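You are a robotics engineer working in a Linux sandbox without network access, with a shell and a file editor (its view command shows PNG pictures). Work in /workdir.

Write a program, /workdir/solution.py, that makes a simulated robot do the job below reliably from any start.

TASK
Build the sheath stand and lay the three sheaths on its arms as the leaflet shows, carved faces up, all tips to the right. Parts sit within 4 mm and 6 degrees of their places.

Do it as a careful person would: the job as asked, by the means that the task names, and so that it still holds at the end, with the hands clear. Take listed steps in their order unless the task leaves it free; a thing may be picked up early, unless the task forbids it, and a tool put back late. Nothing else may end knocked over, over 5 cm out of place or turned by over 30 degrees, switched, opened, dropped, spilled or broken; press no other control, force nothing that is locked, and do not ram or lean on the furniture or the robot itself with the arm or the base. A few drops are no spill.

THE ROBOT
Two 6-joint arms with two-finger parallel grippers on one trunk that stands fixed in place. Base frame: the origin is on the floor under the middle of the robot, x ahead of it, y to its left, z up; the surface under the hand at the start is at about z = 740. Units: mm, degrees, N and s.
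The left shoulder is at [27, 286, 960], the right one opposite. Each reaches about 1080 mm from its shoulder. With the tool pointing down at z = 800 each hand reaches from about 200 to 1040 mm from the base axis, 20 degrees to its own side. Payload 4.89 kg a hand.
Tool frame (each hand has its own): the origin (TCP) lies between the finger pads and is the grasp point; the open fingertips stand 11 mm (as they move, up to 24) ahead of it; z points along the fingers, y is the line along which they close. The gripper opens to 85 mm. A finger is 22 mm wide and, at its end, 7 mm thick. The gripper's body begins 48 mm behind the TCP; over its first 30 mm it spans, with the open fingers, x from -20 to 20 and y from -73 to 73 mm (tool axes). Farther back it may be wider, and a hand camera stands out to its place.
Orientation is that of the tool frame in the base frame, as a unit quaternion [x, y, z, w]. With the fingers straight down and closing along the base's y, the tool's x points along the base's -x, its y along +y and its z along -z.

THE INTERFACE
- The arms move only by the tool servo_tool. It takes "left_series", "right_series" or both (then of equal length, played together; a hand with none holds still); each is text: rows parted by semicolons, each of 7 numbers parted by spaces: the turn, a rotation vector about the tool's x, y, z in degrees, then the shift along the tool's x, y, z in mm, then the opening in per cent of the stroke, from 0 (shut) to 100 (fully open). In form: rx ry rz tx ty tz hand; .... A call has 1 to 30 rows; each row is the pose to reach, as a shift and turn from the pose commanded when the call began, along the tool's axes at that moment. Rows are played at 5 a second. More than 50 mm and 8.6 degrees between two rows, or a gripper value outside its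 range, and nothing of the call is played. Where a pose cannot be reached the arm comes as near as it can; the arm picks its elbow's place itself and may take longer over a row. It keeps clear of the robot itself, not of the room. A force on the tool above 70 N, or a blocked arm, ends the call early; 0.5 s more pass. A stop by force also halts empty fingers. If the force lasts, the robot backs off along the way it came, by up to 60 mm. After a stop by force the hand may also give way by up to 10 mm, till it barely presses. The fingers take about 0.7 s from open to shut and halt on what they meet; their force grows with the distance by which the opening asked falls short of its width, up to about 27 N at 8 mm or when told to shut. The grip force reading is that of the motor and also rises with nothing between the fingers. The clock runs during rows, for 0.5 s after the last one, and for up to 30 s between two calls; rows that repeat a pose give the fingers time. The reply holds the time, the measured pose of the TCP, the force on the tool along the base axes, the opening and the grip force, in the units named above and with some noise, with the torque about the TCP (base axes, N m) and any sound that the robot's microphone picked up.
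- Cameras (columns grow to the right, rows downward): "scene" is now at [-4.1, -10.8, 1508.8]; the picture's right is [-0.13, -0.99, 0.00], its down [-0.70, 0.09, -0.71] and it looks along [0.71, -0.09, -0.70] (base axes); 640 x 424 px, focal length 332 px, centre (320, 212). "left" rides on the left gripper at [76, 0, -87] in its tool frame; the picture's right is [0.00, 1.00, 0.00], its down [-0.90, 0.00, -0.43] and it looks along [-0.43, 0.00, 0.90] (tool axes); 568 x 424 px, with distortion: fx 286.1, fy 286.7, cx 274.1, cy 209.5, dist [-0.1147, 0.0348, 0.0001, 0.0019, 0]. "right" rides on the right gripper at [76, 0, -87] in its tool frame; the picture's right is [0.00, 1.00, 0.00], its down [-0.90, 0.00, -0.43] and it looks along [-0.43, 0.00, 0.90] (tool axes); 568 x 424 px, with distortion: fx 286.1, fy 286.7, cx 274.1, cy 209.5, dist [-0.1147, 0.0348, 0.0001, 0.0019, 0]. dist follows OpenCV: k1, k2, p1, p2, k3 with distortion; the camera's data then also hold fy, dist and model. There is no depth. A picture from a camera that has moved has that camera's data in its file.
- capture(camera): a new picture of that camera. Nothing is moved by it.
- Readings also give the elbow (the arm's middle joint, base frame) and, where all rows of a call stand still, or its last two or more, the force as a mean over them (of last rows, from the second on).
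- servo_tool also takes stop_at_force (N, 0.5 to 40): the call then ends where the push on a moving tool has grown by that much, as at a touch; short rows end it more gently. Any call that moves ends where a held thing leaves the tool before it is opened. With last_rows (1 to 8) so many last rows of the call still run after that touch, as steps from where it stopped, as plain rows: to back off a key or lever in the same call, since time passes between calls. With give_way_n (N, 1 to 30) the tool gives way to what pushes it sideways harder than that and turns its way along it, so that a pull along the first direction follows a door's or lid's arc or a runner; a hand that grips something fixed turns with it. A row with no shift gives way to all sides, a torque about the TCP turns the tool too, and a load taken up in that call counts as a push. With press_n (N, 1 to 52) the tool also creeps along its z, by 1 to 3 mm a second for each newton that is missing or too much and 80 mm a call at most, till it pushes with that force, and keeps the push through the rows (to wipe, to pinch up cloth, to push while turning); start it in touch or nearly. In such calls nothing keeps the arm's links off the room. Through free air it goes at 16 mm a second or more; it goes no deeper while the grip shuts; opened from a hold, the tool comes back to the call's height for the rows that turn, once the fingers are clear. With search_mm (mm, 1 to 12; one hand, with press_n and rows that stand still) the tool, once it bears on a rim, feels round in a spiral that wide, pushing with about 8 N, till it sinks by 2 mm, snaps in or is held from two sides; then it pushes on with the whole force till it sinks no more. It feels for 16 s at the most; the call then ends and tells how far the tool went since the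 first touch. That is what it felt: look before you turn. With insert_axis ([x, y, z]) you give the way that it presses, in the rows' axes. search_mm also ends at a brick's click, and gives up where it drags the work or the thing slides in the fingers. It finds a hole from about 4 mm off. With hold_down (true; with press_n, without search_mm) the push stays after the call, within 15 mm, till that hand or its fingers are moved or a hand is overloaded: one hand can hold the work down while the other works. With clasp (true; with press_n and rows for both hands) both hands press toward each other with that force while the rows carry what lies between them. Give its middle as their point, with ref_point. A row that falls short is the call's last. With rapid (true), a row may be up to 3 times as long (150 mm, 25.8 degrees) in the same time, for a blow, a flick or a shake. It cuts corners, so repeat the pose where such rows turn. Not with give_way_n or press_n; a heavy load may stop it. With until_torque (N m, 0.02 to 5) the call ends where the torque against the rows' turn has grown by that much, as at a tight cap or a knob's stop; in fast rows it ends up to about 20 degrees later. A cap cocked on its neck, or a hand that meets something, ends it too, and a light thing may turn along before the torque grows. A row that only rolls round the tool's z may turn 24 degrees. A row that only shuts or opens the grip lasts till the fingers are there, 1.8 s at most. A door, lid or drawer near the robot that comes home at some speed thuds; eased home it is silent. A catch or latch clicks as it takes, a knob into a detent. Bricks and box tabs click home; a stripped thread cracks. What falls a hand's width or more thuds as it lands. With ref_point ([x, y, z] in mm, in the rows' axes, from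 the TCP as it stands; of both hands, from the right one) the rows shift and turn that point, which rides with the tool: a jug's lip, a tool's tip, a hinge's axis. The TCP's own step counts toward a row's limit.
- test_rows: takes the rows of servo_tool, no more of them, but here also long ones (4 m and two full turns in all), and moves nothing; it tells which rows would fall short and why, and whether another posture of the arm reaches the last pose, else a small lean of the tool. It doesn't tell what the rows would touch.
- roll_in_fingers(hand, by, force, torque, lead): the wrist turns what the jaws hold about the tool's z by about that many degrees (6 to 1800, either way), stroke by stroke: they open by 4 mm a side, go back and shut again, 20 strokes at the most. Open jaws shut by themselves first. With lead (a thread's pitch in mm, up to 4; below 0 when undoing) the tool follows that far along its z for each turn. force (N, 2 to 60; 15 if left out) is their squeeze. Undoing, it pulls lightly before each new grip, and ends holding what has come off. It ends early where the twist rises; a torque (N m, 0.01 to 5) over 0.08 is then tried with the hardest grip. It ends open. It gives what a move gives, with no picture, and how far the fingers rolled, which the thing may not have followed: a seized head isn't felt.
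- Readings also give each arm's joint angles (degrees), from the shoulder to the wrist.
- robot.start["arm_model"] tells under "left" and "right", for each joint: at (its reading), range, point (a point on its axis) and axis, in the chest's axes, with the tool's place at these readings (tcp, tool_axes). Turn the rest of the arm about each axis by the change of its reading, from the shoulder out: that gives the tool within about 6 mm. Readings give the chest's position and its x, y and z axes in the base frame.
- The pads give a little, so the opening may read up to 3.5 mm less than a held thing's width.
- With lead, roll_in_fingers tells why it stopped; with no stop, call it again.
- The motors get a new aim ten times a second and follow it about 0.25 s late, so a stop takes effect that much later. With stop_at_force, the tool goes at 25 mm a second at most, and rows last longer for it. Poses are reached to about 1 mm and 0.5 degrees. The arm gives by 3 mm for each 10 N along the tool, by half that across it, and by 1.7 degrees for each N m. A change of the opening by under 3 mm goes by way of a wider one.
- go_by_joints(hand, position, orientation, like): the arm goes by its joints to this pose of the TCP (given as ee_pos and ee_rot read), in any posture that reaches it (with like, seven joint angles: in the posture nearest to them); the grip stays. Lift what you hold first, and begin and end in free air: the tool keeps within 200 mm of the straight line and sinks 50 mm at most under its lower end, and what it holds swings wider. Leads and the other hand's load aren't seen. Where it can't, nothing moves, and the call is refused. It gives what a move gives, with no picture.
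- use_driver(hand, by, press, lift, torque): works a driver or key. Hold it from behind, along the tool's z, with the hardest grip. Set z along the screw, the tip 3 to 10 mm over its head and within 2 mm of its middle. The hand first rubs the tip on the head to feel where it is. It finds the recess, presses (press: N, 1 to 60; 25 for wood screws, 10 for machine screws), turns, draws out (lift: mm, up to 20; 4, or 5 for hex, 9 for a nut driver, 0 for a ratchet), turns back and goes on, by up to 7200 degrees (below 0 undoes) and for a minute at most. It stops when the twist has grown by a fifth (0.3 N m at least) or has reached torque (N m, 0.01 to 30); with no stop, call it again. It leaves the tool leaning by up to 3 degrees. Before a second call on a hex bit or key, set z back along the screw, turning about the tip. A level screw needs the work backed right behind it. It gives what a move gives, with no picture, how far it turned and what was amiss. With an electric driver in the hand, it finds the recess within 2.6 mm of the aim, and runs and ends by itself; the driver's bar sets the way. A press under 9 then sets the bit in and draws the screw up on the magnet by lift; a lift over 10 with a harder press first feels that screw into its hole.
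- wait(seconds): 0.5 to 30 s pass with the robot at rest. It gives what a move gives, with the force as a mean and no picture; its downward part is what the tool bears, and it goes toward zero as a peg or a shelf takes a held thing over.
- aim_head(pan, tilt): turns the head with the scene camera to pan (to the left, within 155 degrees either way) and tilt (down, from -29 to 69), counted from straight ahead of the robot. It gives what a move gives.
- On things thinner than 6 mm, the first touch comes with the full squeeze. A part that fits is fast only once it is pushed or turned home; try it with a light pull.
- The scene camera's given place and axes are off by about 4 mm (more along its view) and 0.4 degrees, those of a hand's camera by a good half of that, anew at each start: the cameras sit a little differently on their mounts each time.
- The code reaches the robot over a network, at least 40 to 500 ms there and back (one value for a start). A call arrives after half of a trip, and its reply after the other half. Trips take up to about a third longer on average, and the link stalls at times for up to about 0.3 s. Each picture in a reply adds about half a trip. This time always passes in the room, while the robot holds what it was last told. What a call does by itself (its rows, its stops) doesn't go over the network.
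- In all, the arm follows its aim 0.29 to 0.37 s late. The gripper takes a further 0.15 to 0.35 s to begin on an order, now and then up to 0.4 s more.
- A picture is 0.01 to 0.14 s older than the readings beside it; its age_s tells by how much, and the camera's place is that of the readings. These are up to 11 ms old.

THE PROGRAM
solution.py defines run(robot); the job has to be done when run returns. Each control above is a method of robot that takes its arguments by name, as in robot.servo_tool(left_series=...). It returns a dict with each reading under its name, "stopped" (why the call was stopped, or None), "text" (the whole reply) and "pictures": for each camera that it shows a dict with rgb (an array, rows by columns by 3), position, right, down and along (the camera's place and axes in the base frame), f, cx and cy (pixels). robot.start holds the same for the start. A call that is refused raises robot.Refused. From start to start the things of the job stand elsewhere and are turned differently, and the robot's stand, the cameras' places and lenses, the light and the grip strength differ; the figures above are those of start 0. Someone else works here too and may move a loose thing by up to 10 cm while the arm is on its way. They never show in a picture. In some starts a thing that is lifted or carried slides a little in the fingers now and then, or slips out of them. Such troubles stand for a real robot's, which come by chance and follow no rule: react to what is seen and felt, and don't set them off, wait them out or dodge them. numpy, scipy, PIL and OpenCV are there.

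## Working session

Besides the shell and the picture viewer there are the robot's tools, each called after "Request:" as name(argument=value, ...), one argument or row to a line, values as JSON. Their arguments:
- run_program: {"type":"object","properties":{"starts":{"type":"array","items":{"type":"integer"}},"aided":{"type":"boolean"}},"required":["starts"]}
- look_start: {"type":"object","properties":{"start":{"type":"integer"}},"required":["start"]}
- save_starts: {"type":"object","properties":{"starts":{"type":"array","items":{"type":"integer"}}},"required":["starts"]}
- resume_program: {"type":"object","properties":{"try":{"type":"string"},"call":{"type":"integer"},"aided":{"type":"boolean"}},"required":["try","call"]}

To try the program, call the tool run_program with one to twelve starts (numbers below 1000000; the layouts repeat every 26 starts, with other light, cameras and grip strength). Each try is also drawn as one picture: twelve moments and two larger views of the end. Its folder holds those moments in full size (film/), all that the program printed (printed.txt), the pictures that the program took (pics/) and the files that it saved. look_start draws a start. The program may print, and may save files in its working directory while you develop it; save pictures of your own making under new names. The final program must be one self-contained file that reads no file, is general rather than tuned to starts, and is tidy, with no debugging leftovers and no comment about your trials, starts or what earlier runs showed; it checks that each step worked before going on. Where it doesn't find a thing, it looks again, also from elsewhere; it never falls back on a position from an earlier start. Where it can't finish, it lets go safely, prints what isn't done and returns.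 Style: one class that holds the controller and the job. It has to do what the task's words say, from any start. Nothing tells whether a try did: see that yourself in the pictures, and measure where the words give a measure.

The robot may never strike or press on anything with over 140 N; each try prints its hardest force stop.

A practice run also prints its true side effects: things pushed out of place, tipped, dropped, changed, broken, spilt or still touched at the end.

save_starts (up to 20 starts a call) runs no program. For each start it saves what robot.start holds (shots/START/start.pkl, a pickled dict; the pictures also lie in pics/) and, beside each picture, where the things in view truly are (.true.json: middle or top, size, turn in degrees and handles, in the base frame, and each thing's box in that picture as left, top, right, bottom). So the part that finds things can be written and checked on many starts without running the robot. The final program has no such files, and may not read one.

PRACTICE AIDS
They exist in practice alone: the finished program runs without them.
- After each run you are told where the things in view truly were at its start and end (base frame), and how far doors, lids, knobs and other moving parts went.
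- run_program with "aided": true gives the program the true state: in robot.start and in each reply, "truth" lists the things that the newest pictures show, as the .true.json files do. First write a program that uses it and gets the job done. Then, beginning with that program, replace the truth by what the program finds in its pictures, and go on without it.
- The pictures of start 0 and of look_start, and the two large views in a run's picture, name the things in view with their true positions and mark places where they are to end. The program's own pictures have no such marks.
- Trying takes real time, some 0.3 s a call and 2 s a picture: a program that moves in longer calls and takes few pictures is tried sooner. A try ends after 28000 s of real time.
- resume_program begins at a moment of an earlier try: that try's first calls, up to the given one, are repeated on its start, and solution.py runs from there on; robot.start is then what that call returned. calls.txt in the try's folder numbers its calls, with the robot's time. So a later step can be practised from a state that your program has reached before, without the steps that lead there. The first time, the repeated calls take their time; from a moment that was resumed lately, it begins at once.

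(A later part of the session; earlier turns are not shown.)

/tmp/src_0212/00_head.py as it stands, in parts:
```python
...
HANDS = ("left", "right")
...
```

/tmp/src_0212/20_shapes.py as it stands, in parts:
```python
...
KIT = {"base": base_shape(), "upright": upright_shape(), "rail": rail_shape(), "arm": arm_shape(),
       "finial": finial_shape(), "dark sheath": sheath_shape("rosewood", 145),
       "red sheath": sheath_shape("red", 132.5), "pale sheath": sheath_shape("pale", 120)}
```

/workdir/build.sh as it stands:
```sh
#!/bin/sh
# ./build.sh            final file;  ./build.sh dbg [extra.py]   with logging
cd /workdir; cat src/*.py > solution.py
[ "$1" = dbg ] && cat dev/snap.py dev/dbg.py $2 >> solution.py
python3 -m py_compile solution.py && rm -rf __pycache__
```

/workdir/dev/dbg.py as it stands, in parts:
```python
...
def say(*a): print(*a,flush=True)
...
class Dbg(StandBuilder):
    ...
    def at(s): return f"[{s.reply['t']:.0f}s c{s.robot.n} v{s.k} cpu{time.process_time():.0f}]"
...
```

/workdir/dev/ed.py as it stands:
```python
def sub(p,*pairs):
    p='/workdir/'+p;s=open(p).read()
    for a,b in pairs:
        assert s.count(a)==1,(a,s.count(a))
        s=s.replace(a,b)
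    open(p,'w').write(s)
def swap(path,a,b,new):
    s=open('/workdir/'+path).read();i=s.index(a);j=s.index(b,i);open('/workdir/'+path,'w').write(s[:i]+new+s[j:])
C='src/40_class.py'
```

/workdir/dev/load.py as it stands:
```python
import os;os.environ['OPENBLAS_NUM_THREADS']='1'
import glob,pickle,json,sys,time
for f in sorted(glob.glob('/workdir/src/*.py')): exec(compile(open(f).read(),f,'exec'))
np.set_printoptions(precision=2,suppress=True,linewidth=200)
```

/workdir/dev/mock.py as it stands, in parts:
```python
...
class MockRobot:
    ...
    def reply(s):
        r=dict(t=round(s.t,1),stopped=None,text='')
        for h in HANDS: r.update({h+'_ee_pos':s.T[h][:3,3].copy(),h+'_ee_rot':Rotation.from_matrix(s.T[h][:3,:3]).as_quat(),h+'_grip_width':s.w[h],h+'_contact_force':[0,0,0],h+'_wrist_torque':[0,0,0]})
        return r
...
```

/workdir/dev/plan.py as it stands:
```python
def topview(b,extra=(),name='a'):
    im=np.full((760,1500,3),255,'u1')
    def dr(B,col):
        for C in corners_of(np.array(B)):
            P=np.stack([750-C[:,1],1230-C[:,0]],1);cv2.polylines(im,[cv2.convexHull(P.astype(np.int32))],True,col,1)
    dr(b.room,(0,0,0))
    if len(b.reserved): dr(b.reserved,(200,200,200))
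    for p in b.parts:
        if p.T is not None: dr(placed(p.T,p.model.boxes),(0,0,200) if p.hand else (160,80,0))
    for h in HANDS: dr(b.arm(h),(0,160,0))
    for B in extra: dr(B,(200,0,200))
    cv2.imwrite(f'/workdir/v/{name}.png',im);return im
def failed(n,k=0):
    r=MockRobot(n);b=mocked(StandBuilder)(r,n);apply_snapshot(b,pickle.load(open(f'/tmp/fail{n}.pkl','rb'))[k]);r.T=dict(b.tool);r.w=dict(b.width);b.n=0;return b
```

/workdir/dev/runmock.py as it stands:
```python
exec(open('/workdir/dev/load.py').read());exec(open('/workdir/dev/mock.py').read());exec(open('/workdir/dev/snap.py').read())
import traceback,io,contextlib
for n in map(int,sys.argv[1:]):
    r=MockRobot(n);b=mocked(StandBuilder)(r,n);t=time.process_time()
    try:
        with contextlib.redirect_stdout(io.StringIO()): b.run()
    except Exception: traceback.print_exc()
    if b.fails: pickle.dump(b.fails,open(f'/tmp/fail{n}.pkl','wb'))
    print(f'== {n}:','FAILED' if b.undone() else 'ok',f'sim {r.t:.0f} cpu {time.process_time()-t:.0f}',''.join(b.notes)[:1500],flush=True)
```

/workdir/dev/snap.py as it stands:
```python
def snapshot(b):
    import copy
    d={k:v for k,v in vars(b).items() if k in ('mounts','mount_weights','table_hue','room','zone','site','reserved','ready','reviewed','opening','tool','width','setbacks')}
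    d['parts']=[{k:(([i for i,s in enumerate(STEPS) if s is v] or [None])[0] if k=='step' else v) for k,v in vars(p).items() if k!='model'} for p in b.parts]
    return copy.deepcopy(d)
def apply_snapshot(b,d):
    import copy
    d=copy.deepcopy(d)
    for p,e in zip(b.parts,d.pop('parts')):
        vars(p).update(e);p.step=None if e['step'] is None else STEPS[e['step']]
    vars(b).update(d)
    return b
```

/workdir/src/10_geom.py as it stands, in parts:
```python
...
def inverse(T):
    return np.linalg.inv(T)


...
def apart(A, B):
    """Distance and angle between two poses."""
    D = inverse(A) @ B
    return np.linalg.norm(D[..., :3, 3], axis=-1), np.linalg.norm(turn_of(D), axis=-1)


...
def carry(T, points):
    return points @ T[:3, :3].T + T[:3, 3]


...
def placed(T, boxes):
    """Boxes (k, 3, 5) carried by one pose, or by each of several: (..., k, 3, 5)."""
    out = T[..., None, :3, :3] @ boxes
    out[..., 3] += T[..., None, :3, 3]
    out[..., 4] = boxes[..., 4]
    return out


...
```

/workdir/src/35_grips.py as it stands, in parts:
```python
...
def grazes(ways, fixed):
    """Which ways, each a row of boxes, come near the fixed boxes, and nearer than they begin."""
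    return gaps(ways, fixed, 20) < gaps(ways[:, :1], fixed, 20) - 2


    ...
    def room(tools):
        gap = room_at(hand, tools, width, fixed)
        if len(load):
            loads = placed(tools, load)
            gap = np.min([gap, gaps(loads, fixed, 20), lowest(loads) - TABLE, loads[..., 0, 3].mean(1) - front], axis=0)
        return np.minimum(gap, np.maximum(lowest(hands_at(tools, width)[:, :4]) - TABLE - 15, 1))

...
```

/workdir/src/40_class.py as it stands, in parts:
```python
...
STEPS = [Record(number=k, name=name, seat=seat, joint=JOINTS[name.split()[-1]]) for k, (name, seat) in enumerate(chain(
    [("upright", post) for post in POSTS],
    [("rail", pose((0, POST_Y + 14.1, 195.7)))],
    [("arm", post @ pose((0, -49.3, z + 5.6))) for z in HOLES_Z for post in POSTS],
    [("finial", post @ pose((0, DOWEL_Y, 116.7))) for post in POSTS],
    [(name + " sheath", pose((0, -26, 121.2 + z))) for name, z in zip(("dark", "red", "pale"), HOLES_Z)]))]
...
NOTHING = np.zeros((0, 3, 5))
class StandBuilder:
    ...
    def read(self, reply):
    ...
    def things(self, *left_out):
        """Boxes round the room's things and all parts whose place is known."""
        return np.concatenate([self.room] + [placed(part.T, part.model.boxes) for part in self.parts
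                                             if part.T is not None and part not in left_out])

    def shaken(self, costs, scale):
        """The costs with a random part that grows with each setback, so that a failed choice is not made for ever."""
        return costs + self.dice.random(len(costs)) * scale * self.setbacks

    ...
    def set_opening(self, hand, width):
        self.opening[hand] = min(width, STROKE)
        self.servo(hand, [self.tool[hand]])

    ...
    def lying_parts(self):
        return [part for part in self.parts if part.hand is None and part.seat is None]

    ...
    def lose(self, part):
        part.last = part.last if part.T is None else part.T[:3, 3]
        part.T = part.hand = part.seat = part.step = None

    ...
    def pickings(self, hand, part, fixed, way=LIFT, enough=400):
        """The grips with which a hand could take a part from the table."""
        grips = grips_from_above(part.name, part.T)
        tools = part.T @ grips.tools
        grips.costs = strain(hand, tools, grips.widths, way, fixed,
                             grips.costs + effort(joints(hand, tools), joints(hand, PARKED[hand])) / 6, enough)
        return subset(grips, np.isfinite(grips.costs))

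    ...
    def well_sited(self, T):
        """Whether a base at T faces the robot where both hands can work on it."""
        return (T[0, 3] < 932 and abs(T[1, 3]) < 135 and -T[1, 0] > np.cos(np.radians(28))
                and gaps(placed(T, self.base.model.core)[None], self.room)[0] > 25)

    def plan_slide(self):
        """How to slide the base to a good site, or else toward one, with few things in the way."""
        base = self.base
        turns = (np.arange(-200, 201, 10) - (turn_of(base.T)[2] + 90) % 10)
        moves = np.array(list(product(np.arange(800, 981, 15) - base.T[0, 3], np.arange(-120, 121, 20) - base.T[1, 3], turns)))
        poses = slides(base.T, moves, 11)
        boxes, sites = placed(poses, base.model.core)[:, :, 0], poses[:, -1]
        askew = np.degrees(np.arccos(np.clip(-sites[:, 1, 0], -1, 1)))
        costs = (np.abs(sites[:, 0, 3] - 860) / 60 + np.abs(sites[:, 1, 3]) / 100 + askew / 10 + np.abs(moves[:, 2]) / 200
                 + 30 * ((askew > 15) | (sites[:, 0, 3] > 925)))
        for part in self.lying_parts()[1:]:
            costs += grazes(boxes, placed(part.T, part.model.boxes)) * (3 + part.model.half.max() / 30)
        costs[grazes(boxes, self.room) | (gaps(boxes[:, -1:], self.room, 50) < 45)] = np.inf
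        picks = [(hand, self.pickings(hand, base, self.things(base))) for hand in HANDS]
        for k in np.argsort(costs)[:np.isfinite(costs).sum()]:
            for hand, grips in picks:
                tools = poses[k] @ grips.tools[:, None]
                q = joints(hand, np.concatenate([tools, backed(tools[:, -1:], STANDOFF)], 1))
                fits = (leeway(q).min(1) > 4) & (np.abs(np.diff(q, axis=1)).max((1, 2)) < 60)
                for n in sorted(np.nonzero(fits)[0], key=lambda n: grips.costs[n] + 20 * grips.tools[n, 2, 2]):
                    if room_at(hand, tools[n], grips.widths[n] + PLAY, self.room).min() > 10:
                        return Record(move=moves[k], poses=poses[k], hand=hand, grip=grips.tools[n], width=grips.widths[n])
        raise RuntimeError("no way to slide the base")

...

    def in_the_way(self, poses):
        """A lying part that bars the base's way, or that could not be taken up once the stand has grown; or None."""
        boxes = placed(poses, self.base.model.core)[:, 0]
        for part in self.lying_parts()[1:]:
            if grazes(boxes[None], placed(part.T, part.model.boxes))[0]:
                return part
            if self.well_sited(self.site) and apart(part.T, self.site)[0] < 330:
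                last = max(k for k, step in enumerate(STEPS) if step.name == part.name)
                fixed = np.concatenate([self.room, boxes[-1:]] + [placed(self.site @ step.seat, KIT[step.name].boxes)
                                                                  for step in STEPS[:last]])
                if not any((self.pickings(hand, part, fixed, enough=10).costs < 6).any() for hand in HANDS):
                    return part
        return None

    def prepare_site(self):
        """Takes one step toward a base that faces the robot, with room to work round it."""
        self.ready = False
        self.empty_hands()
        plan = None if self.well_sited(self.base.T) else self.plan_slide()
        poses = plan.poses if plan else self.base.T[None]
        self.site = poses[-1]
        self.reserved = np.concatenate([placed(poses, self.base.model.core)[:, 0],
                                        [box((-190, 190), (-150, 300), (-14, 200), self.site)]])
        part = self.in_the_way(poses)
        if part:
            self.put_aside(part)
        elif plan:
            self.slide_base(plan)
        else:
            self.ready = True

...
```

View /workdir/v/a.png

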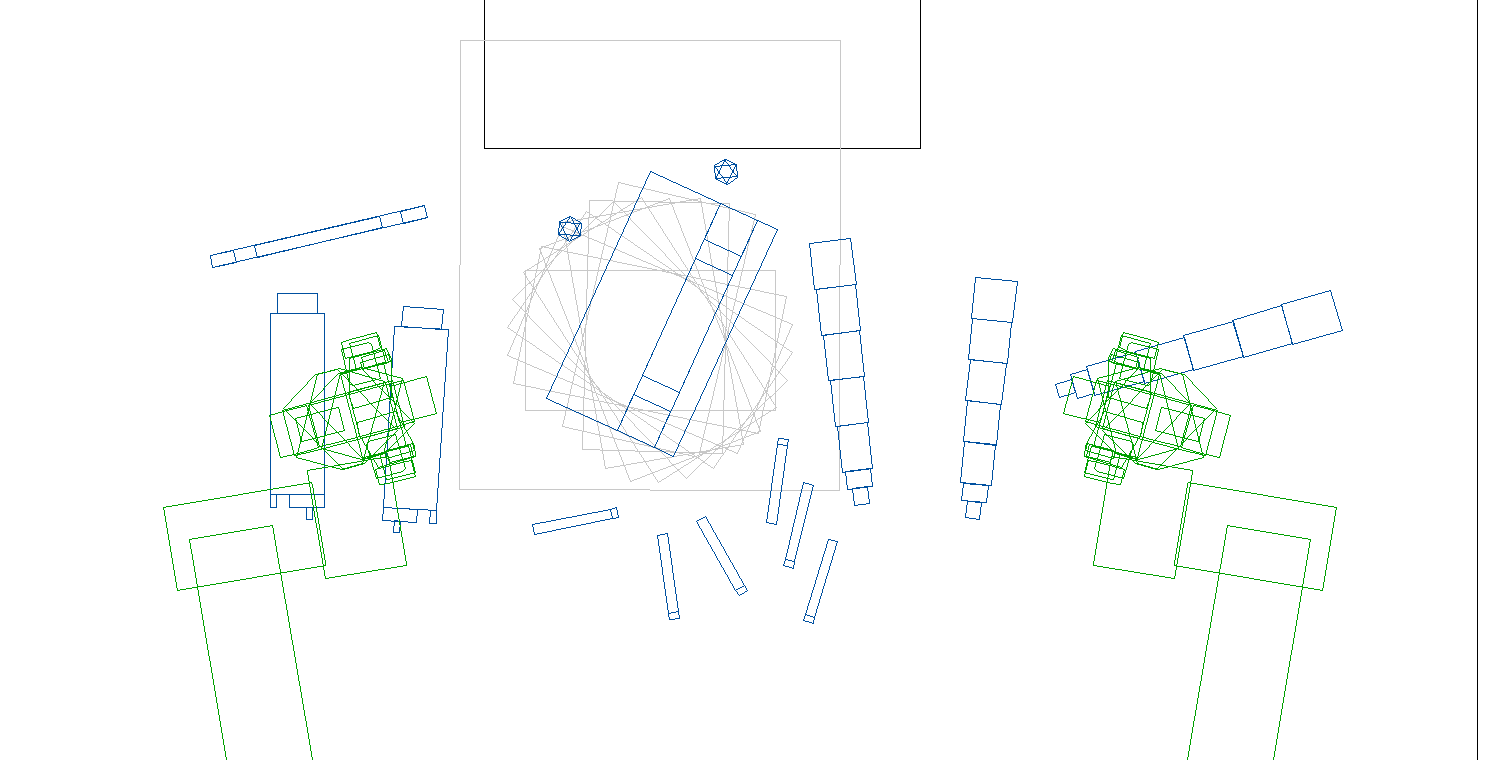

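```bash
cd /workdir; cat > /tmp/e.py <<'EOF'
exec(open('/workdir/dev/ed.py').read())
swap(C,'    def in_the_way','    def prepare_site','''    def in_the_way(self, poses):
        """A lying part that bars the base's way, or that is easier to take up now than once the stand has grown."""
        def ease(part, fixed):
            return min(self.pickings(hand, part, fixed, enough=10).costs.min(initial=np.inf) for hand in HANDS)

        boxes = placed(poses, self.base.model.core)[:, 0]
        for part in self.lying_parts()[1:]:
            if grazes(boxes[None], placed(part.T, part.model.boxes))[0]:
                return part
            if self.well_sited(self.site) and apart(part.T, self.site)[0] < 330:
                last = max(k for k, step in enumerate(STEPS) if step.name == part.name)
                fixed = np.concatenate([self.room, boxes[-1:]] + [placed(self.site @ step.seat, KIT[step.name].boxes)
                                                                  for step in STEPS[:last]])
                if ease(part, fixed) > 6 and np.isfinite(ease(part, self.things(part))):
                    return part
        return None

''')
sub(C,('''        for k in np.argsort(costs)[:np.isfinite(costs).sum()]:
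            for hand, grips in picks:''','''        for k in np.argsort(self.shaken(costs, 3))[:np.isfinite(costs).sum()]:
            for hand, grips in picks:'''))
EOF
python3 /tmp/e.py
cat > dev/dropper.py <<'EOF'
class Dropper(Dbg):
    """Practice only: opens the fingers on the way, to exercise the recovery."""
    def __init__(s,robot):
        super().__init__(robot);s.rng=np.random.default_rng(int(abs(robot.start['left_ee_pos'][0]*1000+robot.start['right_ee_pos'][1]*77)));s.fuse=None;s.drops=0
    def pick(s,*a):
        s.fuse=None;part=super().pick(*a)
        if s.rng.random()<.3 and s.drops<5: s.fuse=s.reply['t']+s.rng.uniform(1.5,9)
        return part
    def insert(s,*a):
        s.fuse=None;super().insert(*a)
    def servo(s,hand,poses,**o):
        held=[p for p in s.parts if p.hand]
        if s.fuse and held and not o and len(poses)>1 and s.reply['t']+.2*len(poses)>s.fuse:
            part=held[0];k=max(int((s.fuse-s.reply['t'])/.2),1);s.fuse=None
            super().servo(hand,poses[:k]);s.drops+=1;h=part.hand
            say('DROP',part.name,s.at(),'at',part.T[:3,3],'in base frame',carry(inverse(s.base.T),part.T[:3,3]),'up',part.T[2,:3])
            s.lose(part);s.set_opening(h,part.width+25);s.set_opening(h,s.opening[h])
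            raise RuntimeError('let go for practice')
        return super().servo(hand,poses,**o)
def run(robot): Dropper(robot).run()
EOF
./build.sh dbg dev/dropper.py; (python3 dev/runmock.py 103 & python3 dev/runmock.py 111; wait)
```

```text
== 111: ok sim 593 cpu 57  arm:l(down 615,190) fin:l(down 865,340) bas:l(slid 890,100,-90 by 97 tilt 20) upr:l upr:l>r rai:l arm:l~ arm:l arm:l arm:l arm:l arm:l fin:l fin:l dar:r-23>l30 red:r-24>l20 pal:r-23~>l30
== 103: FAILED sim 636 cpu 65  upr:l(down 824,453) arm:l(down 674,28) fin:l(down 649,178) bas:l(slid 890,100,-90 by 114 tilt 20) upr:l upr:l>r[NUDGE [1014.  354.]>[986. 326.]]
   !!the rail could not be taken up where it lay ['mount', 'fetch', 'pick', 'choose_grip']
    rai:l arm:l arm:r arm:l arm:l arm:l arm:l fin:l~[NUDGE [1058.   24.]>[1058.   24.]]
   !!the finial could not be taken up where it lay ['mount', 'fetch', 'pick', 'choose_grip']
   [NUDGE [1058.   24.]>[1058.   24.]]
   !!the finial could not be taken up where it lay ['mount', 'fetch', 'pick', 'choose_grip']
   [NUDGE [1058.   24.]>[1058.   24.]]
   !!the finial could not be taken up where it lay ['mount', 'fetch', 'pick', 'choose_grip']
   [NUDGE [1058.   24.]>[1058.   24.]]
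   !!the finial could not be taken up where it lay ['mount', 'fetch', 'pick', 'choose_grip']
   [NUDGE [1058.   24.]>[1058.   24.]]
   !!the finial could not be taken up where it lay ['mount', 'fetch', 'pick', 'choose_grip']
   [NUDGE [1058.   24.]>[1058.   24.]]
   !!the finial could not be taken up where it lay ['mount', 'fetch', 'pick', 'choose_grip']
   [NUDGE [1058.   24.]>[1058.   24.]]
   !!the finial could not be taken up where it lay ['mount', 'fetch', 'pick', 'choose_grip']
   [NUDGE [1058.   24.]>[1058.   24.]]
   !!the finial could not be taken up where it lay ['mount', 'fetch', 'pick', 'choose_grip']
   [NUDGE [1058.   24.]>[1058.   24.]]
   !!the finial could not be taken up where it lay ['mount', 'fetch', 'pick', 'choose_grip']
   [NUDGE [1058.   24.]>[1
```

```bash
cd /workdir; cat > t.py <<'EOF'
exec(open('dev/logs.py').read());exec(open('dev/mock.py').read());exec(open('dev/plan.py').read())
b=failed(103,2);p=[p for p in b.parts if p.name=='finial' and p.step is None][0];print(p.T[:3,3],b.room[0][:,3])
base=placed(b.base.T,b.base.model.boxes)
for nm,fx in (('none',NOTHING),('room',b.room),('base',base),('both',np.concatenate([b.room,base]))):
    for h in HANDS:
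        g=b.pickings(h,p,fx);print(nm,h,len(g.costs),np.sort(g.costs)[:3],np.unique(np.degrees(np.arccos(-g.tools[:,2,2])).round()))
EOF
python3 t.py
```

```text
[1058.39   24.08  754.5 ] [1158.16   47.95  875.88]
none left 0 [] []
none right 0 [] []
room left 0 [] []
room right 0 [] []
base left 0 [] []
base right 0 [] []
both left 0 [] []
both right 0 [] []
```

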